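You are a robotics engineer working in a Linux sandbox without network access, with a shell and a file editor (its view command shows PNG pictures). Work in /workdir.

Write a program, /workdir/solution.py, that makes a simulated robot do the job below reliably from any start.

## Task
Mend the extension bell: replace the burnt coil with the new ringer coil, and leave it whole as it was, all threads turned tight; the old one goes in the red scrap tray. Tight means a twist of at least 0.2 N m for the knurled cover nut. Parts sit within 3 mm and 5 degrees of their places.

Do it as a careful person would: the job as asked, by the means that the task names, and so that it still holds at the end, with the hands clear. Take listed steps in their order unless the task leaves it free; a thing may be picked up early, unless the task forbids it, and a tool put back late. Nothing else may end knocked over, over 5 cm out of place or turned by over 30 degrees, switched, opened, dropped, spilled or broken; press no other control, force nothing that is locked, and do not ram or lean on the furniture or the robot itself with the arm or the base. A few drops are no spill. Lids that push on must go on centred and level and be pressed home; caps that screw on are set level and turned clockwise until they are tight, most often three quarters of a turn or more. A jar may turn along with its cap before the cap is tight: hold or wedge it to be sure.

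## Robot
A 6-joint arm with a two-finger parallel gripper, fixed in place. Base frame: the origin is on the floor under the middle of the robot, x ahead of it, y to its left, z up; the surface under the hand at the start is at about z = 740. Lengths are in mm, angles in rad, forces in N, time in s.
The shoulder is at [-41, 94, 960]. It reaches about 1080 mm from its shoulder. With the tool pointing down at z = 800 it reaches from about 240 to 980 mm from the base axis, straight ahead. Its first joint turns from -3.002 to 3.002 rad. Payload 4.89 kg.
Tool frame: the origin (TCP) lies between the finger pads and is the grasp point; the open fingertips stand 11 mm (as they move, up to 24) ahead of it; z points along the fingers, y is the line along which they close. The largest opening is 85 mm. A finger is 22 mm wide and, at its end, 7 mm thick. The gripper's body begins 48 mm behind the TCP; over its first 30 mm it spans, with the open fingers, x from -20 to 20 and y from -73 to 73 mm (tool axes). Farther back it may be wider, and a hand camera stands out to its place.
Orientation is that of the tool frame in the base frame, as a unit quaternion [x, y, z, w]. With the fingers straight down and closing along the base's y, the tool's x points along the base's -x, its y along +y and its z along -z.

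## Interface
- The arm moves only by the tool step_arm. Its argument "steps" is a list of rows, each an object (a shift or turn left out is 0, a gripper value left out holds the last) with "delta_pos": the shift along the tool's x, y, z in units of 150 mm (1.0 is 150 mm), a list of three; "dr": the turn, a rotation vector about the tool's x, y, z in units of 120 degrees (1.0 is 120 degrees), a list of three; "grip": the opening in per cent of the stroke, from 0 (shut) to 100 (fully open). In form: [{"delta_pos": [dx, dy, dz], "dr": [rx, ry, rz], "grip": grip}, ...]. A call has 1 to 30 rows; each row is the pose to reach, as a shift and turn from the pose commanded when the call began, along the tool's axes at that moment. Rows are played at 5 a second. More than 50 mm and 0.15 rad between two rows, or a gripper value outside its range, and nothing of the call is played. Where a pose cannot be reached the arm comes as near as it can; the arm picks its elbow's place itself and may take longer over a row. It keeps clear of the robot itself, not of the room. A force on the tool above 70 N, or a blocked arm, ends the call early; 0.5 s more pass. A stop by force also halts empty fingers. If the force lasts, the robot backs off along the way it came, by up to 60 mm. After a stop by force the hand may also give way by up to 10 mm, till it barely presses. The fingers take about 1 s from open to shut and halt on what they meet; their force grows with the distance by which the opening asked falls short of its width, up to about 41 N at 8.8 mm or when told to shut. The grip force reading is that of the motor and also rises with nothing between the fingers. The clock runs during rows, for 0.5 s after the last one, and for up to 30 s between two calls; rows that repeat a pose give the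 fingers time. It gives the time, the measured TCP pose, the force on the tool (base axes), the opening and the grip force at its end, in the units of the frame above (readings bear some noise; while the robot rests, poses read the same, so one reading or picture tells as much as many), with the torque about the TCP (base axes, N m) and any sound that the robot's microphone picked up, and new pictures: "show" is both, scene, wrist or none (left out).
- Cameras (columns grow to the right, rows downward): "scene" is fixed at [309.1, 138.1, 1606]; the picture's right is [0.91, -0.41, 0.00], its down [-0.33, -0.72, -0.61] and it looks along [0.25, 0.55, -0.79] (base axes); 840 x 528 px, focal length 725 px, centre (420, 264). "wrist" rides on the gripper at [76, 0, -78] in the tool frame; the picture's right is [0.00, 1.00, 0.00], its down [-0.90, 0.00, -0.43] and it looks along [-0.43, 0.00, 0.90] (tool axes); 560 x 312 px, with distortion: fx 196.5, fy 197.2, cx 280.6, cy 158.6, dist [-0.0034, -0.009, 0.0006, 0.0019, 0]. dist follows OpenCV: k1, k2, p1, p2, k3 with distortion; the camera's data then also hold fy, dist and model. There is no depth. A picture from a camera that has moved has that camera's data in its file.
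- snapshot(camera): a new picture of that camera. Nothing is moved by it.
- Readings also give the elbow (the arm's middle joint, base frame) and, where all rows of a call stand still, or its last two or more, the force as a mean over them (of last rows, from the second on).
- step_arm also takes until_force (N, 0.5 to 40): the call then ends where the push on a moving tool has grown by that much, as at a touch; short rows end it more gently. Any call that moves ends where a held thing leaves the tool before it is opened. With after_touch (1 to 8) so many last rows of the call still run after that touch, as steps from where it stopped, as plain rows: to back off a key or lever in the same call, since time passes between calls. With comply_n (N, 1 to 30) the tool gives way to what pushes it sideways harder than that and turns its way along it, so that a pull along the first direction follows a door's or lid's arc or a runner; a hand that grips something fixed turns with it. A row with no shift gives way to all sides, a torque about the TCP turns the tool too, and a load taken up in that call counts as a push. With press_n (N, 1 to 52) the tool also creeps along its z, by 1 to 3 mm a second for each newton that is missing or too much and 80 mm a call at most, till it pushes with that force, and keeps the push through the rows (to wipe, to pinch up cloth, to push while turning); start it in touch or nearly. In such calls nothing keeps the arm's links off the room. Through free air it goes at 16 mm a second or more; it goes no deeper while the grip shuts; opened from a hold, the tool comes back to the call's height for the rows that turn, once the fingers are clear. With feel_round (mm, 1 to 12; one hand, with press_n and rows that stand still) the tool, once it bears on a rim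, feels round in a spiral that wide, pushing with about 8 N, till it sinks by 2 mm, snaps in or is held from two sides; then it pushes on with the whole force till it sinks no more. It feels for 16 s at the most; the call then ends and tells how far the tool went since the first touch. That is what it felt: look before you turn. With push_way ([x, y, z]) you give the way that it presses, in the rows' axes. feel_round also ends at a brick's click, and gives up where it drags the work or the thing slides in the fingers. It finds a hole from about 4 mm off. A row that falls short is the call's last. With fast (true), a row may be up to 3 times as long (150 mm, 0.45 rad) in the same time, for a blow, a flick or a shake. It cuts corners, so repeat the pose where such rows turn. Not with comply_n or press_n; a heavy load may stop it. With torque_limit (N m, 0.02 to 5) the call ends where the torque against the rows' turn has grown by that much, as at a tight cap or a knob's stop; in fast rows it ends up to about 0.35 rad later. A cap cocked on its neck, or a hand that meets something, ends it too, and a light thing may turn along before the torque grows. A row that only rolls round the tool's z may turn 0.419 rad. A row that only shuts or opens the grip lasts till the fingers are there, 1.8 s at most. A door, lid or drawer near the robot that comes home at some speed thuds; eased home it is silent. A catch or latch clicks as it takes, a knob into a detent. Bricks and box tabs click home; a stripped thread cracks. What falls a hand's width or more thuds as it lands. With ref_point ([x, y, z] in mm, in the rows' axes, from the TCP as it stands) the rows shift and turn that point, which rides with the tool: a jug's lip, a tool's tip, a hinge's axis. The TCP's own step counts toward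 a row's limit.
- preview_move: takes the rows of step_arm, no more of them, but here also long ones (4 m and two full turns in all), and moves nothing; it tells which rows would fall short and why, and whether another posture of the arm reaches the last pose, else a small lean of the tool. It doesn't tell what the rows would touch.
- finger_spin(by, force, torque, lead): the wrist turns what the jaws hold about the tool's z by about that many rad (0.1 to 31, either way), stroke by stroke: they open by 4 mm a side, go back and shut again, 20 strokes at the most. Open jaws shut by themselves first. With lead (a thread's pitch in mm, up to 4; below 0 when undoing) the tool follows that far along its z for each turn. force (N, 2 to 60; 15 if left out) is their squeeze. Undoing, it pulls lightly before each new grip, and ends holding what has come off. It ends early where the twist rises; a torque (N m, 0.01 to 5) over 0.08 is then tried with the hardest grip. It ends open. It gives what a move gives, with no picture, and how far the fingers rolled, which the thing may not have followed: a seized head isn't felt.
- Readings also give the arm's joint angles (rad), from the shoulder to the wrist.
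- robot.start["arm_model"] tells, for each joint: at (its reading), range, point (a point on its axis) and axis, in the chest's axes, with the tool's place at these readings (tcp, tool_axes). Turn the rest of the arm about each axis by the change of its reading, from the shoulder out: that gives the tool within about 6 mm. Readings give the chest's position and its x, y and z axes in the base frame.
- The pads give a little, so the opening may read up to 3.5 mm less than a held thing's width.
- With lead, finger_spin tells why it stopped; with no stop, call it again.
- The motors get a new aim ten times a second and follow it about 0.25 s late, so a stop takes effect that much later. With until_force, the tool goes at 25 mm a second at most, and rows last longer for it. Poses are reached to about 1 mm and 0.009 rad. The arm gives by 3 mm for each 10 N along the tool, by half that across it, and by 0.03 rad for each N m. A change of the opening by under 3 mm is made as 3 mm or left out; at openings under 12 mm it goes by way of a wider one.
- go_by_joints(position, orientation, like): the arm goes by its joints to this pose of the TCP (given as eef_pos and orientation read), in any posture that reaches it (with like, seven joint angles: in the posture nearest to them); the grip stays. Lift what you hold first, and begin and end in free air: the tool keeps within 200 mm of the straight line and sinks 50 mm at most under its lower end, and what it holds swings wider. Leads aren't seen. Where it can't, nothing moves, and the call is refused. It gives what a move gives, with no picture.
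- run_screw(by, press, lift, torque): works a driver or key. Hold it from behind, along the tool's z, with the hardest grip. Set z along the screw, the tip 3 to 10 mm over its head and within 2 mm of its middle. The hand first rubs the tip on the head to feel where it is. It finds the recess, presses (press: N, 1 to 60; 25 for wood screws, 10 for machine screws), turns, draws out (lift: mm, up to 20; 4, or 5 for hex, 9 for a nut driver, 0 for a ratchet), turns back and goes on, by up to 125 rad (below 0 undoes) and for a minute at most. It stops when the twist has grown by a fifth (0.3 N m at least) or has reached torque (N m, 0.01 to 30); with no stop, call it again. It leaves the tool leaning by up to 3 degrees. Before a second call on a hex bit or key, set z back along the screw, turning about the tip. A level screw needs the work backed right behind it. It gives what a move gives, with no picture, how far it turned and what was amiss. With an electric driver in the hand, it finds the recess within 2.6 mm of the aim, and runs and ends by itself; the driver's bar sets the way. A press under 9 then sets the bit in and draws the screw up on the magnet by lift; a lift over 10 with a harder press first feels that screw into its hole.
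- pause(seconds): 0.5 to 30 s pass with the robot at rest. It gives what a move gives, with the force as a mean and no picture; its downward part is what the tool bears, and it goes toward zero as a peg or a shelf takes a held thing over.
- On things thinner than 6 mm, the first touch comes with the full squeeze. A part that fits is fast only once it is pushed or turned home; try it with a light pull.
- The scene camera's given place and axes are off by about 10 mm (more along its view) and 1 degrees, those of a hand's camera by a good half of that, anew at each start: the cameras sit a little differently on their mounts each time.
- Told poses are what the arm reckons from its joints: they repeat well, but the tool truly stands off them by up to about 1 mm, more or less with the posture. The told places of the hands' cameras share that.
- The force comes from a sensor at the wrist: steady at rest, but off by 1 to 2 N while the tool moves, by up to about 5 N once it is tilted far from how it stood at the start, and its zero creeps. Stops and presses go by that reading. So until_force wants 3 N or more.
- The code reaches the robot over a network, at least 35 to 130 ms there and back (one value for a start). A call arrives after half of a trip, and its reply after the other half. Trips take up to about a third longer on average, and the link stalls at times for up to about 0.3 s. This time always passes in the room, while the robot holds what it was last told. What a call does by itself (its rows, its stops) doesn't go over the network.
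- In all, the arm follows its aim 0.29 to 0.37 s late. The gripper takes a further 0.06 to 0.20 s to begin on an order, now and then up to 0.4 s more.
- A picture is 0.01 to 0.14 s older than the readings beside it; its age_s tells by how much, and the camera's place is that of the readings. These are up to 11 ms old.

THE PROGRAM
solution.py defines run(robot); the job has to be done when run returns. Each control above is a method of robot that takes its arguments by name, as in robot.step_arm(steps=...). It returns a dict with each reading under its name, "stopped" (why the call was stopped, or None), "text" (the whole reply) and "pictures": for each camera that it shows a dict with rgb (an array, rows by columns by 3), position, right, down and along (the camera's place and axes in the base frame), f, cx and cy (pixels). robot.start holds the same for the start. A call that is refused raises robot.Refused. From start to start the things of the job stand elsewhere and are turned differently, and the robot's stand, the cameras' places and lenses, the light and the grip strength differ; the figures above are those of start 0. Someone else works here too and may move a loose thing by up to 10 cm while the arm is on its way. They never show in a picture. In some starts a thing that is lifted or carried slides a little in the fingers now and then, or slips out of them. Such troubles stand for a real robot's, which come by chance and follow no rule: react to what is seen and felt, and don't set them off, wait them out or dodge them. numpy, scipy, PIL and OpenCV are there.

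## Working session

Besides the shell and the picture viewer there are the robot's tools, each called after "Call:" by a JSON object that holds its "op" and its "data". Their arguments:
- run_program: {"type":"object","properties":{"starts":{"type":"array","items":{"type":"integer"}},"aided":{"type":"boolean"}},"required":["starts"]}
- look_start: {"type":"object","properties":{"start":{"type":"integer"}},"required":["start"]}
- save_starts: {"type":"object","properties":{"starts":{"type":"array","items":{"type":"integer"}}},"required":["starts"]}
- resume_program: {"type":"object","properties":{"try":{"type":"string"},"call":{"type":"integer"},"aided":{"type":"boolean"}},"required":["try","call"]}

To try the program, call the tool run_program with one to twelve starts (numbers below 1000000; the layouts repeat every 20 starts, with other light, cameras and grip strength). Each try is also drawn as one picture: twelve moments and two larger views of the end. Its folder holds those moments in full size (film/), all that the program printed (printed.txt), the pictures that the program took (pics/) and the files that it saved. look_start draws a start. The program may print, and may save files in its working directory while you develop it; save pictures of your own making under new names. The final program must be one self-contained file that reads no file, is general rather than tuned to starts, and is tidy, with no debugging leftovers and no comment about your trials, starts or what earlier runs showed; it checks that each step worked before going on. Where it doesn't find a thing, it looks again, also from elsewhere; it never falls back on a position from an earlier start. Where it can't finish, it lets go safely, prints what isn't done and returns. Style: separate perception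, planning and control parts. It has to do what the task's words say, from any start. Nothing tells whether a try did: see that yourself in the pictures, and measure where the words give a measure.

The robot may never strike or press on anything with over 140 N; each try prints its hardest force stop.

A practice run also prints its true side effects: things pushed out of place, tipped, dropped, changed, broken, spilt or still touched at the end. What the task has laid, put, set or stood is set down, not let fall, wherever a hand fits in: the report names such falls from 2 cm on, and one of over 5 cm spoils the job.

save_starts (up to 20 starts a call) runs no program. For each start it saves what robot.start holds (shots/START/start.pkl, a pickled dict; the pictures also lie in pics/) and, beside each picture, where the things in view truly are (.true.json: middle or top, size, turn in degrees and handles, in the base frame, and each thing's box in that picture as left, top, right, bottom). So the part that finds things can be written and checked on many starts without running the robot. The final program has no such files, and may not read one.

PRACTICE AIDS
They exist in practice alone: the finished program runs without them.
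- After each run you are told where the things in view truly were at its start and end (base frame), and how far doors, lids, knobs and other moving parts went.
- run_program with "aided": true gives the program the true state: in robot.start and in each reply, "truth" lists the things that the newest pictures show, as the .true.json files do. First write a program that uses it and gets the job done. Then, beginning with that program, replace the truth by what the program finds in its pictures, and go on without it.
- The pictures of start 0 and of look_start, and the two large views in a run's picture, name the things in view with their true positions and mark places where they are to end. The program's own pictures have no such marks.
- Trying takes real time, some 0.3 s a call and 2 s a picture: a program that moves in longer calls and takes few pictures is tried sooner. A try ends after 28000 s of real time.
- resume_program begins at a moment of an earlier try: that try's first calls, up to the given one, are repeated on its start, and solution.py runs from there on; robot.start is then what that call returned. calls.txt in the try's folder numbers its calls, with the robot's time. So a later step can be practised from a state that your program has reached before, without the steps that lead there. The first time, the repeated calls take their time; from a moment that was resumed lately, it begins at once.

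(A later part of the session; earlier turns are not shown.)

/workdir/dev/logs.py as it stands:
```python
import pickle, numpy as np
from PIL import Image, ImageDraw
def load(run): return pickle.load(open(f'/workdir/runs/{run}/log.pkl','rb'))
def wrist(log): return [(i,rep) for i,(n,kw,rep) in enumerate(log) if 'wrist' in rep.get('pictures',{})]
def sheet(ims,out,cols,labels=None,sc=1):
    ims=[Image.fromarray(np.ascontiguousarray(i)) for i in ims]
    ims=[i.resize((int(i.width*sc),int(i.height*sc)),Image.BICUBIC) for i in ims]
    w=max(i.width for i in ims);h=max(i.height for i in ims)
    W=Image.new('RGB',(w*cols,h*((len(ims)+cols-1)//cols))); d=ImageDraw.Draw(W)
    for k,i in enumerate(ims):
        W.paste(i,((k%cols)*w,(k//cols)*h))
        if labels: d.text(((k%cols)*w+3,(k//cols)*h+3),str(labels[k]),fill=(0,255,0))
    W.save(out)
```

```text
move: t=242.6 p=[271.4, -443.6, 828.4] cmd=[ 272.  -444.   828.5] yaw=97.2 F=[-0.1, 1.2, -0.1] T=[-0.17, -0.01, 0.0] w=72.4 g=0.0 j6=0.042 stop=None
move: t=245.0 p=[271.4, -444.5, 788.6] cmd=[ 272.  -444.   788.5] yaw=97.2 F=[0.4, 0.9, -0.4] T=[-0.12, 0.07, 0.01] w=72.4 g=0.0 j6=0.042 stop=None
grip coil cover: t=247.1 p=[271.6, -444.5, 788.1] cmd=[ 272.  -444.   788.5] yaw=97.2 F=[0.3, 0.8, -0.5] T=[-0.17, 0.03, 0.01] w=50.0 g=42.5 j6=0.042 stop=None
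    bell base [388.0, -431.0, 777.0] -83.0 0
    coil cover [272.0, -444.0, 765.0] -83.0 0
lift: t=249.9 p=[271.8, -443.8, 846.3] cmd=[ 271.8 -443.8  846.3] yaw=97.2 F=[0.1, 1.4, -0.5] T=[-0.2, 0.01, -0.02] w=32.4 g=0.8 j6=0.042 stop=stopped in row 8: the held thing left the tool; the commanded pose is now the measured one
    bell base [388.0, -431.0, 777.0] -83.0 0
    coil cover [216.0, -433.0, 765.0] -73.0 90
EVENT lost coil cover at [ 271.8 -443.8  846.3] 249.9
move: t=251.4 p=[271.5, -443.5, 879.7] cmd=[ 271.8 -443.8  880. ] yaw=97.2 F=[-0.6, 0.8, -0.2] T=[-0.11, -0.09, -0.01] w=85.3 g=0.1 j6=0.042 stop=None
    coil cover [216.0, -433.0, 765.0] -74.0 90
roll: t=252.7 p=[271.6, -443.6, 879.6] cmd=[ 271.8 -443.8  880. ] yaw=165.7 F=[0.2, 0.8, -0.8] T=[-0.11, 0.03, -0.01] w=85.3 g=0.1 j6=-1.157 stop=None
move: t=254.0 p=[215.6, -433.2, 869.8] cmd=[ 216. -433.  870.] yaw=165.9 F=[0.2, 0.8, 0.3] T=[-0.09, 0.03, 0.0] w=85.3 g=0.0 j6=-1.274 stop=None
roll: t=255.5 p=[215.8, -433.1, 869.7] cmd=[ 216. -433.  870.] yaw=-125.1 F=[0.3, 0.8, -0.5] T=[-0.1, 0.04, -0.01] w=85.3 g=0.1 j6=-2.478 stop=None
move: t=256.6 p=[215.8, -433.1, 869.7] cmd=[ 216. -433.  870.] yaw=-125.3 F=[0.1, 0.6, -0.5] T=[-0.07, 0.01, 0.0] w=85.3 g=0.0 j6=-2.477 stop=None
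roll: t=258.7 p=[215.6, -433.1, 869.8] cmd=[ 216. -433.  870.] yaw=96.9 F=[0.8, 0.1, -0.3] T=[-0.01, 0.11, 0.0] w=85.3 g=0.0 j6=-0.068 stop=None
EVENT lies {'name': 'coil cover', 'centre': [216.0, -433.0, 765.0], 'size': [102.0, 50.0, 49.0], 'yaw': -74.0, 'tilt': 90, 'foot_top_z': [740.0, 790.0]}
move: t=259.5 p=[215.6, -433.1, 869.8] cmd=[ 216. -433.  870.] yaw=97.1 F=[1.0, 0.5, -0.2] T=[-0.06, 0.13, 0.0] w=85.3 g=0.0 j6=-0.072 stop=None
move: t=260.8 p=[215.6, -433.1, 869.8] cmd=[ 216. -433.  870.] yaw=97.1 F=[1.0, 0.3, -0.5] T=[-0.04, 0.13, 0.0] w=72.0 g=0.1 j6=-0.072 stop=None

start 12: the program ran to its end; ended at 449 s after 201 calls; force stops 0; side effects: none; picture: runs/008_start12/film.png
truly, at the start (base frame, mm): bell base middle [446.0, 492.0, 777.0], turned -51.0 degrees; ringer coil middle [675.0, 474.0, 756.0], turned 72.0 degrees; coil cover middle [414.0, 467.0, 777.0], turned -51.0 degrees; knurled cover nut middle [414.0, 467.0, 810.0], turned -51.0 degrees; red scrap tray top [635.0, 235.0, 744.0], turned -93.0 degrees
truly, at the end (base frame, mm): bell base middle [435.0, 486.0, 777.0], turned -57.0 degrees; ringer coil middle [588.0, 493.0, 754.0], turned 96.0 degrees; yoke bar middle [429.0, 363.0, 749.0], turned 1.0 degrees; coil cover middle [400.0, 464.0, 780.0], turned -79.0 degrees; knurled cover nut middle [489.0, 429.0, 766.0], turned -154.0 degrees; burnt coil middle [636.0, 235.0, 760.0], turned -51.0 degrees; red scrap tray top [635.0, 235.0, 744.0], turned -93.0 degrees; scrap tray middle [635.0, 235.0, 752.0], turned -93.0 degrees; bell leaflet middle [865.0, 477.0, 873.0], turned -88.0 degrees
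146.0 90
move: t=433.3 p=[467.0, 410.4, 819.0] cmd=[415.  466.1 820.4] yaw=48.4 F=[2.2, -2.1, 0.4] T=[-0.01, 0.0, 0.0] w=40.8 g=0.1 j6=2.854 stop=None
EVENT moved bell base {'name': 'bell base', 'centre': [447.0, 492.0, 777.0], 'size': [180.0, 160.0, 74.0], 'yaw': -51.0, 'tilt': 0, 'foot_top_z': [740.0, 814.0]} {'name': 'bell base', 'centre': [435.0, 486.0, 777.0], 'size': [180.0, 160.0, 74.0], 'yaw': -57.0, 'tilt': 0, 'foot_top_z': [740.0, 814.0]}
roll: t=437.1 p=[466.1, 410.9, 818.3] cmd=[415.  466.1 820.4] yaw=15.1 F=[-0.5, -0.4, -0.5] T=[0.08, -0.09, 0.03] w=40.4 g=0.1 j6=-2.845 stop=None
move: t=438.8 p=[466.1, 410.9, 818.3] cmd=[415.  466.1 820.4] yaw=15.1 F=[-0.5, -0.2, -0.2] T=[0.04, -0.09, 0.03] w=0.0 g=27.4 j6=-2.845 stop=None
roll: t=439.9 p=[466.1, 410.9, 818.3] cmd=[415.  466.1 820.4] yaw=9.5 F=[-0.3, -0.6, -0.2] T=[0.09, -0.07, 0.03] w=0.0 g=27.7 j6=-2.747 stop=None
    bell base [435.0, 486.0, 777.0] -57.0 0
    knurled cover nut [489.0, 429.0, 766.0] -154.0 90
roll: t=441.1 p=[466.1, 410.9, 818.3] cmd=[415.  466.1 820.4] yaw=3.6 F=[-0.2, -0.1, 0.0] T=[0.04, -0.04, 0.03] w=0.0 g=27.3 j6=-2.644 stop=None
    bell base [435.0, 486.0, 777.0] -57.0 0
    knurled cover nut [489.0, 429.0, 766.0] -154.0 90
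roll: t=442.3 p=[466.1, 410.9, 818.3] cmd=[415.  466.1 820.4] yaw=-1.9 F=[0.5, -0.5, -1.0] T=[0.09, 0.06, 0.0] w=0.0 g=27.4 j6=-2.546 stop=None
    bell base [435.0, 486.0, 777.0] -57.0 0
    knurled cover nut [489.0, 429.0, 766.0] -154.0 90
roll: t=443.5 p=[466.2, 410.9, 818.4] cmd=[415.  466.1 820.4] yaw=-7.8 F=[0.2, -0.4, -1.2] T=[0.06, 0.01, 0.01] w=0.0 g=28.0 j6=-2.445 stop=None
    bell base [435.0, 486.0, 777.0] -57.0 0
    knurled cover nut [489.0, 429.0, 766.0] -154.0 90
roll: t=444.7 p=[466.2, 410.9, 818.4] cmd=[415.  466.1 820.4] yaw=-13.4 F=[-0.5, 0.1, 0.2] T=[0.0, -0.09, 0.03] w=0.0 g=27.6 j6=-2.347 stop=None
    bell base [435.0, 486.0, 777.0] -57.0 0
    knurled cover nut [489.0, 429.0, 766.0] -154.0 90
roll: t=445.9 p=[466.2, 410.9, 818.4] cmd=[415.  466.1 820.4] yaw=-19.3 F=[0.0, -0.3, -0.8] T=[0.04, -0.02, 0.02] w=0.0 g=28.1 j6=-2.244 stop=None
    bell base [435.0, 486.0, 777.0] -57.0 0
    knurled cover nut [489.0, 429.0, 766.0] -154.0 90
move: t=447.7 p=[466.2, 410.9, 818.4] cmd=[415.  466.1 820.4] yaw=-19.3 F=[0.0, -0.3, -0.8] T=[0.04, -0.02, 0.02] w=40.8 g=0.0 j6=-2.244 stop=None
move: t=448.9 p=[465.9, 410.9, 897.8] cmd=[415.  466.1 900. ] yaw=-19.3 F=[0.5, -0.6, -0.8] T=[0.09, 0.06, 0.02] w=40.8 g=0.0 j6=-2.244 stop=None

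start 15: the program ran to its end; ended at 295 s after 144 calls; force stops 0; side effects: none; picture: runs/008_start15/film.png
truly, at the start (base frame, mm): bell base middle [508.0, 223.0, 777.0], turned -86.0 degrees; ringer coil middle [491.0, 495.0, 756.0], turned 146.0 degrees; coil cover middle [467.0, 220.0, 777.0], turned -86.0 degrees; knurled cover nut middle [467.0, 220.0, 810.0], turned -86.0 degrees; red scrap tray top [735.0, 135.0, 744.0], turned -93.0 degrees; case cover middle [685.0, -130.0, 778.0], turned -88.0 degrees; distribution case middle [680.0, -385.0, 789.0], turned -90.0 degrees; scrap tray middle [735.0, 135.0, 752.0], turned -93.0 degrees
truly, at the end (base frame, mm): bell base middle [508.0, 223.0, 777.0], turned -86.0 degrees; ringer coil middle [466.0, 247.0, 772.0], turned -148.0 degrees; ringer coil middle [468.0, 193.0, 772.0], turned -178.0 degrees; yoke bar middle [437.0, 141.0, 758.0], turned 0.0 degrees; coil cover middle [376.0, 213.0, 764.0], turned -86.0 degrees; knurled cover nut middle [487.0, 86.0, 748.0], turned -42.0 degrees; burnt coil middle [735.0, 134.0, 760.0], turned -86.0 degrees; red scrap tray top [735.0, 135.0, 744.0], turned -93.0 degrees; scrap tray middle [735.0, 135.0, 752.0], turned -93.0 degrees; case cover middle [685.0, -130.0, 778.0], turned -88.0 degrees
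5 p=[443.5, 234.9, 867.5] cmd=[376. 213. 870.] yaw=-142.3 F=[0.2, -1.2, 0.0] T=[0.15, 0.01, -0.03] w=85.2 g=0.1 j6=-0.41 stop=None
roll: t=269.9 p=[443.6, 234.9, 867.6] cmd=[376. 213. 870.] yaw=-86.0 F=[-0.6, -1.3, 0.3] T=[0.18, -0.11, -0.02] w=85.2 g=0.0 j6=-1.393 stop=None
EVENT lies {'name': 'coil cover', 'centre': [376.0, 213.0, 764.0], 'size': [102.0, 50.0, 49.0], 'yaw': -86.0, 'tilt': 0, 'foot_top_z': [740.0, 789.0]}
move: t=270.8 p=[443.6, 234.9, 867.6] cmd=[376. 213. 870.] yaw=-86.1 F=[-0.4, -1.3, 0.2] T=[0.17, -0.08, -0.02] w=85.2 g=0.1 j6=-1.391 stop=None
move: t=272.4 p=[443.6, 234.9, 867.6] cmd=[376. 213. 870.] yaw=-86.1 F=[-0.6, -1.2, 0.3] T=[0.16, -0.11, -0.02] w=72.0 g=0.1 j6=-1.391 stop=None
move: t=275.7 p=[443.6, 234.9, 867.7] cmd=[376. 213. 870.] yaw=176.9 F=[1.1, -1.7, 0.5] T=[0.24, 0.12, -0.02] w=72.0 g=0.0 j6=0.302 stop=None
move: t=277.1 p=[443.3, 234.2, 826.3] cmd=[376.  213.  828.5] yaw=177.0 F=[0.1, -1.0, 0.4] T=[0.14, -0.01, -0.01] w=72.0 g=0.0 j6=0.3 stop=None
move: t=279.6 p=[443.8, 234.5, 786.0] cmd=[376.  213.  788.5] yaw=177.0 F=[0.9, -1.1, 1.5] T=[0.14, 0.11, 0.0] w=72.0 g=0.1 j6=0.3 stop=None
grip coil cover: t=281.6 p=[443.6, 234.1, 786.2] cmd=[376.  213.  788.5] yaw=176.9 F=[-1.0, -2.1, 0.0] T=[0.1, 0.09, -0.03] w=0.0 g=38.6 j6=0.304 stop=None
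    bell base [508.0, 223.0, 777.0] -86.0 0
    coil cover [376.0, 213.0, 764.0] -86.0 0
EVENT lost coil cover at [443.6 234.1 786.2] 281.6
move: t=282.9 p=[456.1, 164.6, 878.0] cmd=[443.6 234.1 880. ] yaw=176.8 F=[0.5, -0.8, 0.1] T=[0.11, 0.06, -0.03] w=76.8 g=0.1 j6=0.133 stop=None
    coil cover [376.0, 213.0, 764.0] -86.0 0
roll: t=284.3 p=[456.3, 164.6, 878.4] cmd=[443.6 234.1 880. ] yaw=-114.2 F=[0.3, -1.6, 0.2] T=[0.2, 0.04, -0.01] w=85.2 g=0.0 j6=-1.072 stop=None
move: t=287.8 p=[443.4, 234.6, 867.3] cmd=[376. 213. 870.] yaw=148.4 F=[0.6, -1.7, 0.3] T=[0.24, 0.05, -0.01] w=85.2 g=0.0 j6=0.803 stop=None
roll: t=290.2 p=[443.6, 234.6, 867.5] cmd=[376. 213. 870.] yaw=-45.5 F=[0.2, -0.9, 0.7] T=[0.11, 0.02, -0.02] w=85.2 g=0.1 j6=-2.098 stop=None
move: t=293.7 p=[443.6, 234.5, 867.6] cmd=[376. 213. 870.] yaw=-143.0 F=[-0.3, -1.3, -0.3] T=[0.17, -0.08, -0.03] w=85.2 g=0.0 j6=-0.4 stop=None
roll: t=295.1 p=[443.7, 234.5, 867.7] cmd=[376. 213. 870.] yaw=-85.7 F=[0.4, -1.1, 0.2] T=[0.14, 0.03, -0.01] w=85.2 g=0.1 j6=-1.398 stop=None
EVENT lies {'name': 'coil cover', 'centre': [376.0, 213.0, 764.0], 'size': [102.0, 50.0, 49.0], 'yaw': -86.0, 'tilt': 0, 'foot_top_z': [740.0, 789.0]}

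start 17: the program ran to its end; ended at 343 s after 165 calls; force stops 0; side effects: none; picture: runs/008_start17/film.png
truly, at the start (base frame, mm): bell base middle [420.0, 705.0, 777.0], turned -81.0 degrees; ringer coil middle [555.0, 622.0, 756.0], turned 39.0 degrees; coil cover middle [379.0, 699.0, 777.0], turned -81.0 degrees; knurled cover nut middle [379.0, 699.0, 810.0], turned -81.0 degrees; red scrap tray top [635.0, 435.0, 744.0], turned -93.0 degrees; case cover middle [585.0, 170.0, 778.0], turned -88.0 degrees; scrap tray middle [635.0, 435.0, 752.0], turned -93.0 degrees
truly, at the end (base frame, mm): bell base middle [420.0, 705.0, 777.0], turned -81.0 degrees; coil cover middle [379.0, 698.0, 777.0], turned -81.0 degrees; knurled cover nut middle [379.0, 699.0, 810.0], turned -96.0 degrees; burnt coil middle [634.0, 435.0, 760.0], turned -81.0 degrees; red scrap tray top [635.0, 435.0, 744.0], turned -93.0 degrees; scrap tray middle [635.0, 435.0, 752.0], turned -93.0 degrees
.3 827.7] yaw=39.2 F=[0.9, 0.4, 0.8] T=[-0.08, 0.1, 0.02] w=41.3 g=0.0 j6=-2.857 stop=None
move: t=323.4 p=[379.3, 699.3, 827.8] cmd=[379.3 698.3 827.7] yaw=39.2 F=[-0.6, 1.8, 0.8] T=[-0.05, 0.01, 0.03] w=25.7 g=47.8 j6=-2.857 stop=None
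roll: t=330.3 p=[379.1, 699.2, 827.0] cmd=[379.1 699.2 827. ] yaw=71.8 F=[-1.1, 2.0, 0.1] T=[0.03, 0.13, 0.05] w=25.7 g=47.5 j6=2.855 stop=stopped in row 29: the torque grew by the amount asked; the commanded pose is now the measured one
    bell base [420.0, 705.0, 777.0] -81.0 0
    knurled cover nut [379.0, 699.0, 810.0] -83.0 0
move: t=331.6 p=[379.1, 699.2, 827.0] cmd=[379.1 699.2 827. ] yaw=71.8 F=[0.4, 0.2, 0.4] T=[-0.03, 0.03, 0.01] w=41.3 g=0.0 j6=2.855 stop=None
roll: t=333.4 p=[379.0, 699.2, 826.9] cmd=[379.1 699.2 827. ] yaw=-173.5 F=[0.1, 0.3, 0.6] T=[-0.04, -0.01, 0.03] w=41.3 g=0.1 j6=0.853 stop=None
move: t=334.9 p=[379.0, 699.0, 826.9] cmd=[379.1 699.2 827. ] yaw=-173.5 F=[0.1, -2.2, 1.9] T=[0.11, 0.13, 0.01] w=26.1 g=47.7 j6=0.852 stop=None
roll: t=336.0 p=[379.0, 699.0, 826.9] cmd=[379.1 699.2 827. ] yaw=-178.6 F=[0.0, -0.5, 1.7] T=[-0.12, 0.05, 0.19] w=26.1 g=47.8 j6=0.942 stop=None
    bell base [420.0, 705.0, 777.0] -81.0 0
    knurled cover nut [379.0, 699.0, 810.0] -88.0 0
roll: t=337.2 p=[379.0, 699.0, 826.9] cmd=[379.1 699.2 827. ] yaw=175.5 F=[1.1, 1.4, 0.7] T=[-0.11, 0.02, 0.27] w=26.1 g=47.5 j6=1.045 stop=None
    bell base [420.0, 705.0, 777.0] -81.0 0
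    knurled cover nut [379.0, 699.0, 810.0] -92.0 0
roll: t=338.3 p=[379.0, 699.0, 826.9] cmd=[379.1 699.2 827. ] yaw=169.7 F=[0.9, 1.4, 0.7] T=[-0.17, 0.04, 0.15] w=25.7 g=47.5 j6=1.147 stop=None
    bell base [420.0, 705.0, 777.0] -81.0 0
    knurled cover nut [379.0, 699.0, 810.0] -92.0 0
roll: t=339.4 p=[379.0, 699.0, 826.9] cmd=[379.1 699.2 827. ] yaw=164.1 F=[0.5, 0.8, 0.7] T=[-0.17, 0.06, 0.2] w=25.4 g=47.2 j6=1.244 stop=None
    bell base [420.0, 705.0, 777.0] -81.0 0
    knurled cover nut [379.0, 699.0, 810.0] -92.0 0
roll: t=340.5 p=[378.9, 699.0, 826.8] cmd=[379.1 699.2 827. ] yaw=158.3 F=[0.8, -0.1, 0.4] T=[0.04, 0.08, 0.34] w=25.4 g=47.6 j6=1.344 stop=None
    bell base [420.0, 705.0, 777.0] -81.0 0
    knurled cover nut [379.0, 699.0, 810.0] -96.0 0
move: t=341.8 p=[378.9, 699.0, 826.8] cmd=[379.1 699.2 827. ] yaw=157.7 F=[0.7, 0.3, 0.7] T=[-0.06, 0.07, 0.02] w=41.0 g=0.1 j6=1.354 stop=None
move: t=342.9 p=[378.9, 698.7, 900.6] cmd=[379.1 699.2 900. ] yaw=157.7 F=[0.7, 0.3, 0.1] T=[-0.06, 0.1, -0.01] w=41.0 g=0.0 j6=1.354 stop=None

start 18: the program ran to its end; ended at 350 s after 164 calls; force stops 0; side effects: none; picture: runs/008_start18/film.png
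truly, at the start (base frame, mm): bell base middle [630.0, -29.0, 777.0], turned -48.0 degrees; ringer coil middle [641.0, 202.0, 756.0], turned -1.0 degrees; coil cover middle [600.0, -57.0, 777.0], turned -48.0 degrees; knurled cover nut middle [600.0, -57.0, 810.0], turned -48.0 degrees; red scrap tray top [685.0, -315.0, 744.0], turned -93.0 degrees; case cover middle [635.0, -580.0, 778.0], turned -88.0 degrees; scrap tray middle [685.0, -315.0, 752.0], turned -93.0 degrees
truly, at the end (base frame, mm): bell base middle [630.0, -29.0, 777.0], turned -48.0 degrees; coil cover middle [599.0, -57.0, 777.0], turned -48.0 degrees; knurled cover nut middle [599.0, -57.0, 810.0], turned -136.0 degrees; burnt coil middle [684.0, -315.0, 760.0], turned -48.0 degrees; red scrap tray top [685.0, -315.0, 744.0], turned -93.0 degrees; bell leaflet middle [879.0, 39.0, 873.0], turned -93.0 degrees; scrap tray middle [685.0, -315.0, 752.0], turned -93.0 degrees
op=None
roll: t=323.4 p=[599.4, -56.2, 828.4] cmd=[599.4 -56.3 827.8] yaw=-3.9 F=[0.2, -0.3, 0.8] T=[0.03, 0.01, 0.0] w=25.3 g=38.7 j6=2.855 stop=None
    bell base [630.0, -29.0, 777.0] -48.0 0
    knurled cover nut [599.0, -57.0, 811.0] -82.0 0
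move: t=324.7 p=[599.4, -56.2, 828.4] cmd=[599.4 -56.3 827.8] yaw=-3.9 F=[-0.2, -0.4, 0.7] T=[0.06, -0.03, -0.01] w=41.3 g=0.1 j6=2.855 stop=None
roll: t=328.4 p=[599.2, -56.0, 828.2] cmd=[599.4 -56.3 827.8] yaw=-36.7 F=[-0.6, 0.4, 0.7] T=[-0.05, -0.08, -0.01] w=41.3 g=0.0 j6=-2.852 stop=None
move: t=329.9 p=[599.1, -56.1, 828.3] cmd=[599.4 -56.3 827.8] yaw=-36.8 F=[-0.6, -0.2, 0.4] T=[-0.09, -0.03, 0.01] w=25.3 g=38.2 j6=-2.85 stop=None
roll: t=336.4 p=[599.1, -56.1, 827.2] cmd=[599.4 -56.3 826.9] yaw=-3.6 F=[-0.1, 0.3, 0.5] T=[-0.03, -0.01, -0.01] w=25.3 g=38.6 j6=2.848 stop=None
    bell base [630.0, -29.0, 777.0] -48.0 0
    knurled cover nut [599.0, -57.0, 810.0] -49.0 0
move: t=337.8 p=[599.1, -56.1, 827.2] cmd=[599.4 -56.3 826.9] yaw=-3.6 F=[0.0, 0.0, 0.3] T=[-0.01, -0.02, -0.01] w=40.8 g=0.1 j6=2.848 stop=None
roll: t=341.5 p=[599.1, -56.0, 827.1] cmd=[599.4 -56.3 826.9] yaw=-36.8 F=[-0.3, -0.4, 0.4] T=[0.06, -0.05, -0.01] w=40.8 g=0.2 j6=-2.85 stop=None
move: t=343.0 p=[599.1, -56.0, 827.2] cmd=[599.4 -56.3 826.9] yaw=-37.0 F=[-0.4, -0.5, 0.9] T=[0.11, -0.08, -0.02] w=25.3 g=38.7 j6=-2.848 stop=None
roll: t=345.3 p=[599.3, -56.0, 826.9] cmd=[599.3 -56.  826.9] yaw=-112.6 F=[-0.2, 0.1, 0.6] T=[-0.02, -0.04, -0.18] w=25.3 g=38.4 j6=-1.531 stop=stopped in row 8: the torque grew by the amount asked; the commanded pose is now the measured one
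    bell base [630.0, -29.0, 777.0] -48.0 0
    knurled cover nut [599.0, -57.0, 810.0] -125.0 0
roll: t=346.4 p=[599.3, -56.0, 826.9] cmd=[599.3 -56.  826.9] yaw=-117.3 F=[-2.2, 0.8, 2.4] T=[-0.06, -0.26, 0.24] w=25.3 g=39.1 j6=-1.447 stop=None
    bell base [630.0, -29.0, 777.0] -48.0 0
    knurled cover nut [599.0, -57.0, 810.0] -130.0 0
roll: t=347.5 p=[599.3, -56.0, 826.9] cmd=[599.3 -56.  826.9] yaw=-123.0 F=[-2.4, 0.4, 2.2] T=[-0.05, -0.13, 0.35] w=25.3 g=39.0 j6=-1.347 stop=None
    bell base [630.0, -29.0, 777.0] -48.0 0
    knurled cover nut [599.0, -57.0, 810.0] -135.0 0
move: t=348.9 p=[599.3, -56.0, 826.9] cmd=[599.3 -56.  826.9] yaw=-123.6 F=[-0.1, 0.0, 0.2] T=[-0.01, 0.0, -0.01] w=41.3 g=0.1 j6=-1.337 stop=None
move: t=350.0 p=[598.8, -56.0, 900.3] cmd=[599.3 -56.  900. ] yaw=-123.6 F=[0.0, -0.1, -0.3] T=[0.02, 0.01, -0.03] w=41.3 g=0.1 j6=-1.337 stop=None

start 19: the program ran to its end; ended at 351 s after 169 calls; force stops 0; side effects: none; picture: runs/008_start19/film.png
truly, at the start (base frame, mm): bell base middle [509.0, -278.0, 777.0], turned -38.0 degrees; ringer coil middle [615.0, -15.0, 756.0], turned -2.0 degrees; coil cover middle [484.0, -311.0, 777.0], turned -38.0 degrees; knurled cover nut middle [484.0, -311.0, 810.0], turned -38.0 degrees; red scrap tray top [785.0, -415.0, 744.0], turned -93.0 degrees
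truly, at the end (base frame, mm): bell base middle [509.0, -278.0, 777.0], turned -38.0 degrees; coil cover middle [484.0, -311.0, 777.0], turned -38.0 degrees; knurled cover nut middle [484.0, -311.0, 810.0], turned -86.0 degrees; burnt coil middle [786.0, -414.0, 760.0], turned -38.0 degrees; red scrap tray top [785.0, -415.0, 744.0], turned -93.0 degrees; scrap tray middle [785.0, -415.0, 752.0], turned -93.0 degrees
0.01] w=40.3 g=0.1 j6=2.855 stop=None
roll: t=339.2 p=[483.6, -309.5, 827.1] cmd=[ 483.6 -310.4  827. ] yaw=-67.6 F=[-0.4, 1.2, -0.6] T=[-0.17, -0.06, -0.01] w=40.3 g=0.1 j6=-2.852 stop=None
move: t=340.7 p=[483.4, -309.5, 827.3] cmd=[ 483.6 -310.4  827. ] yaw=-67.6 F=[-1.0, 0.7, -0.4] T=[-0.14, -0.07, -0.01] w=26.1 g=40.8 j6=-2.852 stop=None
roll: t=342.3 p=[484.2, -309.4, 827.2] cmd=[ 484.2 -309.4  827.2] yaw=-100.6 F=[-0.6, 1.2, 0.0] T=[-0.09, -0.18, -0.14] w=26.1 g=41.7 j6=-2.276 stop=stopped in row 4: the torque grew by the amount asked; the commanded pose is now the measured one
    bell base [509.0, -278.0, 777.0] -38.0 0
    knurled cover nut [484.0, -311.0, 810.0] -71.0 0
roll: t=343.4 p=[484.3, -309.3, 827.2] cmd=[ 484.2 -309.4  827.2] yaw=-105.5 F=[-0.9, 1.1, -0.5] T=[-0.13, -0.2, 0.16] w=26.1 g=40.9 j6=-2.189 stop=None
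    bell base [509.0, -278.0, 777.0] -38.0 0
    knurled cover nut [484.0, -311.0, 810.0] -76.0 0
roll: t=344.5 p=[484.4, -309.3, 827.0] cmd=[ 484.2 -309.4  827.2] yaw=-111.0 F=[-0.9, 0.4, -0.7] T=[-0.11, -0.2, 0.24] w=26.1 g=41.3 j6=-2.091 stop=None
    bell base [509.0, -278.0, 777.0] -38.0 0
    knurled cover nut [484.0, -311.0, 810.0] -81.0 0
roll: t=345.6 p=[484.6, -309.3, 826.7] cmd=[ 484.2 -309.4  827.2] yaw=-117.1 F=[-0.5, 1.4, -0.6] T=[-0.2, -0.16, 0.18] w=25.5 g=40.9 j6=-1.984 stop=None
    bell base [509.0, -278.0, 777.0] -38.0 0
    knurled cover nut [484.0, -311.0, 810.0] -81.0 0
roll: t=346.7 p=[484.9, -309.3, 826.5] cmd=[ 484.2 -309.4  827.2] yaw=-122.8 F=[4.0, 0.9, 0.1] T=[-0.09, -0.15, 0.13] w=25.2 g=40.8 j6=-1.887 stop=None
    bell base [509.0, -278.0, 777.0] -38.0 0
    knurled cover nut [484.0, -311.0, 810.0] -81.0 0
roll: t=347.8 p=[484.9, -309.4, 826.6] cmd=[ 484.2 -309.4  827.2] yaw=-128.0 F=[3.7, 1.6, -0.4] T=[-0.33, -0.22, 0.3] w=25.2 g=40.5 j6=-1.796 stop=None
    bell base [509.0, -278.0, 777.0] -38.0 0
    knurled cover nut [484.0, -311.0, 810.0] -82.0 0
roll: t=348.9 p=[485.2, -309.4, 826.6] cmd=[ 484.2 -309.4  827.2] yaw=-133.7 F=[2.2, -0.1, 0.4] T=[-0.07, -0.07, 0.42] w=25.2 g=41.4 j6=-1.696 stop=None
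    bell base [509.0, -278.0, 777.0] -38.0 0
    knurled cover nut [484.0, -311.0, 810.0] -86.0 0
move: t=350.2 p=[484.1, -309.7, 827.1] cmd=[ 484.2 -309.4  827.2] yaw=-134.4 F=[-1.4, 1.2, -0.8] T=[-0.17, -0.22, 0.0] w=41.2 g=0.0 j6=-1.688 stop=None
move: t=351.3 p=[484.0, -309.6, 899.8] cmd=[ 484.2 -309.4  900. ] yaw=-134.3 F=[-1.1, 0.6, -0.7] T=[-0.08, -0.16, -0.01] w=41.2 g=0.0 j6=-1.688 stop=None
```

```bash
cd /workdir/dev; cat > events.py <<'EOF'
import sys
from logs import *
for run in sys.argv[1:]:
    log=load(run); print('==',run)
    for i,(n,kw,rep) in enumerate(log):
        s=rep['stopped']
        if s and not ('as much as was asked' in s or 'torque grew' in s or 'it sank' in s):
            print('  ',i,rep['t'],'from',log[i-1][2]['eef_pos'],'w',log[i-1][2]['gripper_width'],'to',rep['eef_pos'],s[:150])
        for k in rep:
            if 'sound' in k or 'heard' in k: print('     sound',i,rep[k])
EOF
python3 events.py 008_start{0,3,4,5,7,8,11,12,15,17,18,19} | cut -c1-240 | awk '/^==/{n=0} {if(n++<5)print}'; for s in 0 3 4 11 12 15; do grep -E "EVENT (lies|moved)" ../runs/008_start$s/printed.txt | head -2 | cut -c1-170; done; grep -h "EVENT side" ../runs/008*/printed.txt | sort | uniq -c
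```

```text
== 008_start0
   44 101.2 from [591.8, 747.2, 851.3] w 25.8 to [592.1, 748.2, 826.2] stopped in row 2: the force on the tool passed its limit at 79 N (the readings are from after the stop); the commanded pose is now the measured one
== 008_start3
== 008_start4
   54 112.2 from [675.2, 474.3, 872.4] w 49.9 to [589.7, 451.5, 871.7] stopped in row 3: the held thing left the tool; the commanded pose is now the measured one
   92 172.3 from [678.4, 446.7, 845.3] w 28.4 to [735.0, 285.5, 845.8] stopped in row 5: the held thing left the tool; the commanded pose is now the measured one
== 008_start5
== 008_start7
== 008_start8
== 008_start11
   54 109.7 from [360.4, -433.1, 801.4] w 50.0 to [360.7, -433.6, 859.6] stopped in row 8: the held thing left the tool; the commanded pose is now the measured one
   131 249.9 from [271.6, -444.5, 788.1] w 50.0 to [271.8, -443.8, 846.3] stopped in row 8: the held thing left the tool; the commanded pose is now the measured one
== 008_start12
== 008_start15
== 008_start17
== 008_start18
== 008_start19
EVENT lies {'name': 'coil cover', 'centre': [552.0, 707.0, 777.0], 'size': [102.0, 50.0, 49.0], 'yaw': -130.0, 'tilt': 0, 'foot_top_z': [753.0, 802.0]}
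EVENT lies {'name': 'coil cover', 'centre': [552.0, 707.0, 777.0], 'size': [102.0, 50.0, 49.0], 'yaw': -130.0, 'tilt': 0, 'foot_top_z': [753.0, 802.0]}
EVENT lies {'name': 'ringer coil', 'centre': [760.0, 755.0, 756.0], 'size': [28.0, 28.0, 32.0], 'yaw': 124.0, 'tilt': 0, 'foot_top_z': [740.0, 772.0]}
EVENT lies {'name': 'ringer coil', 'centre': [760.0, 755.0, 756.0], 'size': [28.0, 28.0, 32.0], 'yaw': 124.0, 'tilt': 0, 'foot_top_z': [740.0, 772.0]}
EVENT moved bell base {'name': 'bell base', 'centre': [714.0, 485.0, 777.0], 'size': [180.0, 160.0, 74.0], 'yaw': -75.0, 'tilt': 0, 'foot_top_z': [740.0, 814.0]} {'name':
EVENT lies {'name': 'coil cover', 'centre': [581.0, 457.0, 764.0], 'size': [102.0, 50.0, 49.0], 'yaw': -81.0, 'tilt': 180, 'foot_top_z': [740.0, 789.0]}
EVENT lies {'name': 'coil cover', 'centre': [359.0, -434.0, 792.0], 'size': [102.0, 50.0, 49.0], 'yaw': -82.0, 'tilt': 13, 'foot_top_z': [763.0, 822.0]}
EVENT moved bell base {'name': 'bell base', 'centre': [401.0, -428.0, 777.0], 'size': [180.0, 160.0, 74.0], 'yaw': -83.0, 'tilt': 0, 'foot_top_z': [740.0, 814.0]} {'name'
EVENT lies {'name': 'yoke bar', 'centre': [456.0, 319.0, 744.0], 'size': [80.0, 18.0, 9.0], 'yaw': -51.0, 'tilt': 0, 'foot_top_z': [740.0, 749.0]}
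EVENT lies {'name': 'coil cover', 'centre': [285.0, 431.0, 764.0], 'size': [102.0, 50.0, 49.0], 'yaw': -51.0, 'tilt': 0, 'foot_top_z': [740.0, 789.0]}
EVENT lies {'name': 'coil cover', 'centre': [376.0, 213.0, 764.0], 'size': [102.0, 50.0, 49.0], 'yaw': -86.0, 'tilt': 0, 'foot_top_z': [740.0, 789.0]}
EVENT lies {'name': 'coil cover', 'centre': [376.0, 213.0, 764.0], 'size': [102.0, 50.0, 49.0], 'yaw': -86.0, 'tilt': 0, 'foot_top_z': [740.0, 789.0]}
     11 EVENT side 1.0
```

```bash
cd /workdir; echo 0; sed -n '/^pull/,$p' runs/008_start0/printed.txt | head -9 | cut -c1-150; echo 3; grep -B7 -m1 "EVENT lost" runs/008_start3/printed.txt | cut -c1-150; echo 4; grep -B3 -A30 -m1 "EVENT lost" runs/008_start4/printed.txt | cut -c1-130 | grep -E "cover|EVENT|base"; echo 12; grep -n -A9 -m1 "^put burnt" runs/008_start12/printed.txt | cut -c1-150;  grep -A12 -m1 "^grip ringer" runs/008_start12/printed.txt | cut -c1-150; echo 15;  grep -A7 -m1 "^fit yoke" runs/008_start15/printed.txt | cut -c1-190
```

```text
0
pull: t=93.5 p=[552.2, 706.9, 835.7] cmd=[552.  707.  835.8] yaw=29.7 F=[0.7, -0.5, -0.8] T=[0.07, 0.09, 0.0] w=25.8 g=40.4 j6=-2.854 stop=None
move: t=95.4 p=[552.4, 706.9, 851.0] cmd=[552.  707.  850.8] yaw=29.7 F=[0.1, 0.2, -0.8] T=[-0.05, 0.02, -0.01] w=25.8 g=40.6 j6=-2.854 stop=None
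    knurled cover nut [552.0, 707.0, 833.0] -4.0 0
roll: t=97.7 p=[552.2, 706.7, 851.4] cmd=[552.  707.  850.8] yaw=-129.4 F=[0.2, 0.2, -1.5] T=[-0.03, 0.02, 0.01] w=25.8 g=40.4 j6=-0.075 stop=None
move: t=99.5 p=[591.8, 747.2, 851.3] cmd=[646.9 804.5 850.8] yaw=-130.1 F=[-0.6, -0.2, -0.7] T=[0.01, -0.08, -0.01] w=25.8 g=41.0 j6=-0.066 stop=None
move: t=101.2 p=[592.1, 748.2, 826.2] cmd=[592.1 748.2 826.2] yaw=-129.9 F=[-2.0, -1.7, 4.5] T=[-0.13, 0.03, 0.0] w=25.8 g=41.0 j6=-0.066 stop=stopped
    knurled cover nut [592.0, 748.0, 810.0] -164.0 5
put knurled cover nut: t=102.7 p=[593.3, 749.1, 826.2] cmd=[593.3 749.1 826.2] yaw=-129.9 F=[0.3, 1.4, 3.1] T=[0.02, -0.02, 0.0] w=25.8 g=41.0 j6=-0.0
    knurled cover nut [593.0, 749.0, 810.0] -164.0 5
3
move: t=166.7 p=[678.8, 672.7, 869.0] cmd=[673. 712. 870.] yaw=-78.2 F=[0.2, -0.4, 0.7] T=[0.05, 0.03, 0.01] w=51.2 g=0.0 j6=-1.094 stop=None
move: t=168.1 p=[678.6, 672.3, 815.6] cmd=[673. 712. 816.] yaw=-78.2 F=[1.1, -0.3, 0.5] T=[0.06, 0.17, 0.0] w=51.2 g=0.1 j6=-1.096 stop=None
move: t=170.7 p=[678.7, 672.6, 775.0] cmd=[673. 712. 776.] yaw=-78.2 F=[0.4, 0.2, 0.7] T=[-0.01, 0.07, 0.02] w=51.2 g=0.1 j6=-1.096 stop=None
grip ringer coil: t=172.6 p=[678.7, 672.6, 775.0] cmd=[673. 712. 776.] yaw=-78.2 F=[0.4, 0.2, 0.6] T=[-0.02, 0.08, 0.02] w=0.0 g=29.1 j6=-1.096 stop=N
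    bell base [730.0, 572.0, 777.0] -78.0 0
    ringer coil [684.0, 590.0, 772.0] -78.0 0
    ringer coil [760.0, 755.0, 756.0] 124.0 0
EVENT lost ringer coil at [678.7 672.6 775. ] 172.6
4
    coil cover [675.0, 475.0, 830.0] -75.0 0
EVENT moved bell base {'name': 'bell base', 'centre': [714.0, 485.0, 777.0], 'size': [180.0, 160.0, 74.0], 'yaw': -75.0, 'tilt': 0
EVENT lost coil cover at [589.7 451.5 871.7] 112.2
    coil cover [581.0, 457.0, 764.0] -81.0 180
EVENT lies {'name': 'coil cover', 'centre': [581.0, 457.0, 764.0], 'size': [102.0, 50.0, 49.0], 'yaw': -81.0, 'tilt': 180, 'foot_t
grip coil cover: t=130.1 p=[580.5, 457.0, 789.1] cmd=[581.  457.  788.5] yaw=-80.9 F=[-0.7, -0.7, 2.7] T=[0.06, -0.03, 0.0] w=49.9
    bell base [710.0, 484.0, 777.0] -75.0 0
    coil cover [581.0, 457.0, 764.0] -81.0 180
    bell base [710.0, 484.0, 777.0] -75.0 0
    coil cover [581.0, 457.0, 848.0] -81.0 180
    coil cover [587.0, 451.0, 775.0] -75.0 180
put coil cover: t=138.2 p=[587.1, 450.9, 789.3] cmd=[587.1 450.9 789.3] yaw=-75.0 F=[-0.1, -0.8, 0.2] T=[0.1, 0.03, 0.01] w=49.9 g
    coil cover [587.0, 451.0, 764.0] -75.0 180
    coil cover [587.0, 451.0, 764.0] -75.0 180
12
104:put burnt coil: t=159.3 p=[635.5, 234.9, 780.7] cmd=[635.5 234.9 780.7] yaw=-50.8 F=[-0.2, -1.0, 0.6] T=[0.15, -0.06, 0.02] w=28.4 g=40.1 j6=-2.08
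105-    burnt coil [636.0, 235.0, 760.0] -51.0 0
106-move: t=160.7 p=[635.5, 234.9, 780.7] cmd=[635.5 234.9 780.7] yaw=-50.8 F=[-0.5, -1.2, 0.6] T=[0.17, -0.07, 0.01] w=44.4 g=0.1 j6=-2.086 stop=None
107-move: t=162.1 p=[634.8, 235.2, 825.2] cmd=[635. 235. 825.] yaw=-50.8 F=[-0.6, 0.4, -0.3] T=[-0.06, -0.12, 0.02] w=44.4 g=0.0 j6=-2.086 stop=None
108-    burnt coil [636.0, 235.0, 760.0] -51.0 0
109-move: t=163.3 p=[635.0, 235.1, 870.2] cmd=[635. 235. 870.] yaw=-50.8 F=[0.0, -0.7, -0.8] T=[0.1, -0.01, 0.01] w=44.4 g=0.0 j6=-2.086 stop=None
110-move: t=165.7 p=[676.1, 474.5, 869.0] cmd=[675. 474. 870.] yaw=-50.8 F=[0.2, -0.4, 0.1] T=[0.05, 0.0, 0.03] w=51.1 g=0.1 j6=-1.77 stop=None
111-move: t=166.7 p=[676.2, 474.8, 869.0] cmd=[675. 474. 870.] yaw=-51.4 F=[0.1, -0.5, -0.6] T=[0.06, 0.0, 0.02] w=51.1 g=0.0 j6=-1.761 stop=None
112-move: t=168.0 p=[675.8, 474.4, 814.9] cmd=[675. 474. 816.] yaw=-51.3 F=[0.3, -0.2, -0.2] T=[0.02, 0.05, 0.03] w=51.1 g=0.0 j6=-1.763 stop=None
113-move: t=170.6 p=[675.8, 474.3, 774.9] cmd=[675. 474. 776.] yaw=-51.3 F=[-0.5, 0.4, -0.2] T=[-0.06, -0.08, 0.02] w=51.1 g=0.0 j6=-1.763 stop=None
grip ringer coil: t=172.6 p=[675.8, 474.3, 775.0] cmd=[675. 474. 776.] yaw=-51.3 F=[-0.3, 1.1, -0.3] T=[-0.13, -0.07, 0.03] w=28.4 g=40.2 j6=-1.763 st
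    bell base [446.0, 492.0, 777.0] -51.0 0
    ringer coil [676.0, 475.0, 756.0] 72.0 0
lift: t=176.7 p=[675.8, 474.6, 859.4] cmd=[675. 474. 860.] yaw=-51.3 F=[0.2, 0.1, -0.5] T=[0.0, 0.02, 0.03] w=28.4 g=40.1 j6=-1.761 stop=None
    bell base [446.0, 492.0, 777.0] -51.0 0
    ringer coil [397.0, 487.0, 772.0] -51.0 0
    ringer coil [676.0, 475.0, 841.0] 72.0 0
move: t=179.7 p=[568.8, 463.8, 860.9] cmd=[431.  445.1 862. ] yaw=26.5 F=[0.5, 0.0, -0.7] T=[0.0, 0.05, 0.02] w=28.4 g=40.3 j6=-3.06 stop=None
move: t=180.9 p=[569.0, 463.2, 834.3] cmd=[431.  445.1 836. ] yaw=26.3 F=[0.0, -0.2, 0.0] T=[0.02, -0.02, 0.02] w=28.4 g=39.2 j6=-3.06 stop=None
    ringer coil [569.0, 463.0, 815.0] 150.0 0
fit ringer coil: t=184.9 p=[568.7, 463.0, 788.1] cmd=[431.  445.1 789. ] yaw=26.3 F=[-0.4, 0.2, 1.1] T=[-0.01, -0.04, 0.02] w=28.4 g=39.9 j6=-3.06 sto
    bell base [446.0, 492.0, 777.0] -51.0 0
    ringer coil [397.0, 487.0, 772.0] -51.0 0
15
fit yoke bar: t=214.6 p=[439.3, 143.2, 808.5] cmd=[466.9 220.1 810.5] yaw=-2.9 F=[0.1, -0.8, -0.1] T=[0.1, 0.0, -0.01] w=18.0 g=48.5 j6=-3.063 stop=None
    bell base [508.0, 223.0, 777.0] -86.0 0
    yoke bar [439.0, 143.0, 787.0] -3.0 0
move: t=215.9 p=[439.3, 143.1, 808.6] cmd=[466.9 220.1 810.5] yaw=-2.9 F=[0.2, -0.5, 0.8] T=[0.06, 0.0, 0.0] w=35.6 g=0.0 j6=-3.063 stop=None
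move: t=217.3 p=[439.3, 142.9, 857.9] cmd=[466.9 220.1 860. ] yaw=-2.9 F=[0.6, -0.6, -0.6] T=[0.08, 0.07, -0.03] w=35.6 g=0.0 j6=-3.063 stop=None
    yoke bar [437.0, 141.0, 758.0] 0.0 8
move: t=218.2 p=[439.2, 143.3, 868.2] cmd=[466.9 220.1 870. ] yaw=-2.9 F=[-0.1, -1.1, 0.0] T=[0.14, -0.03, -0.02] w=35.6 g=0.1 j6=-3.063 stop=None
move: t=219.8 p=[443.5, 234.4, 867.2] cmd=[376. 213. 870.] yaw=-2.9 F=[0.1, -1.3, 1.3] T=[0.17, 0.0, -0.01] w=72.4 g=0.0 j6=-2.841 stop=None
```

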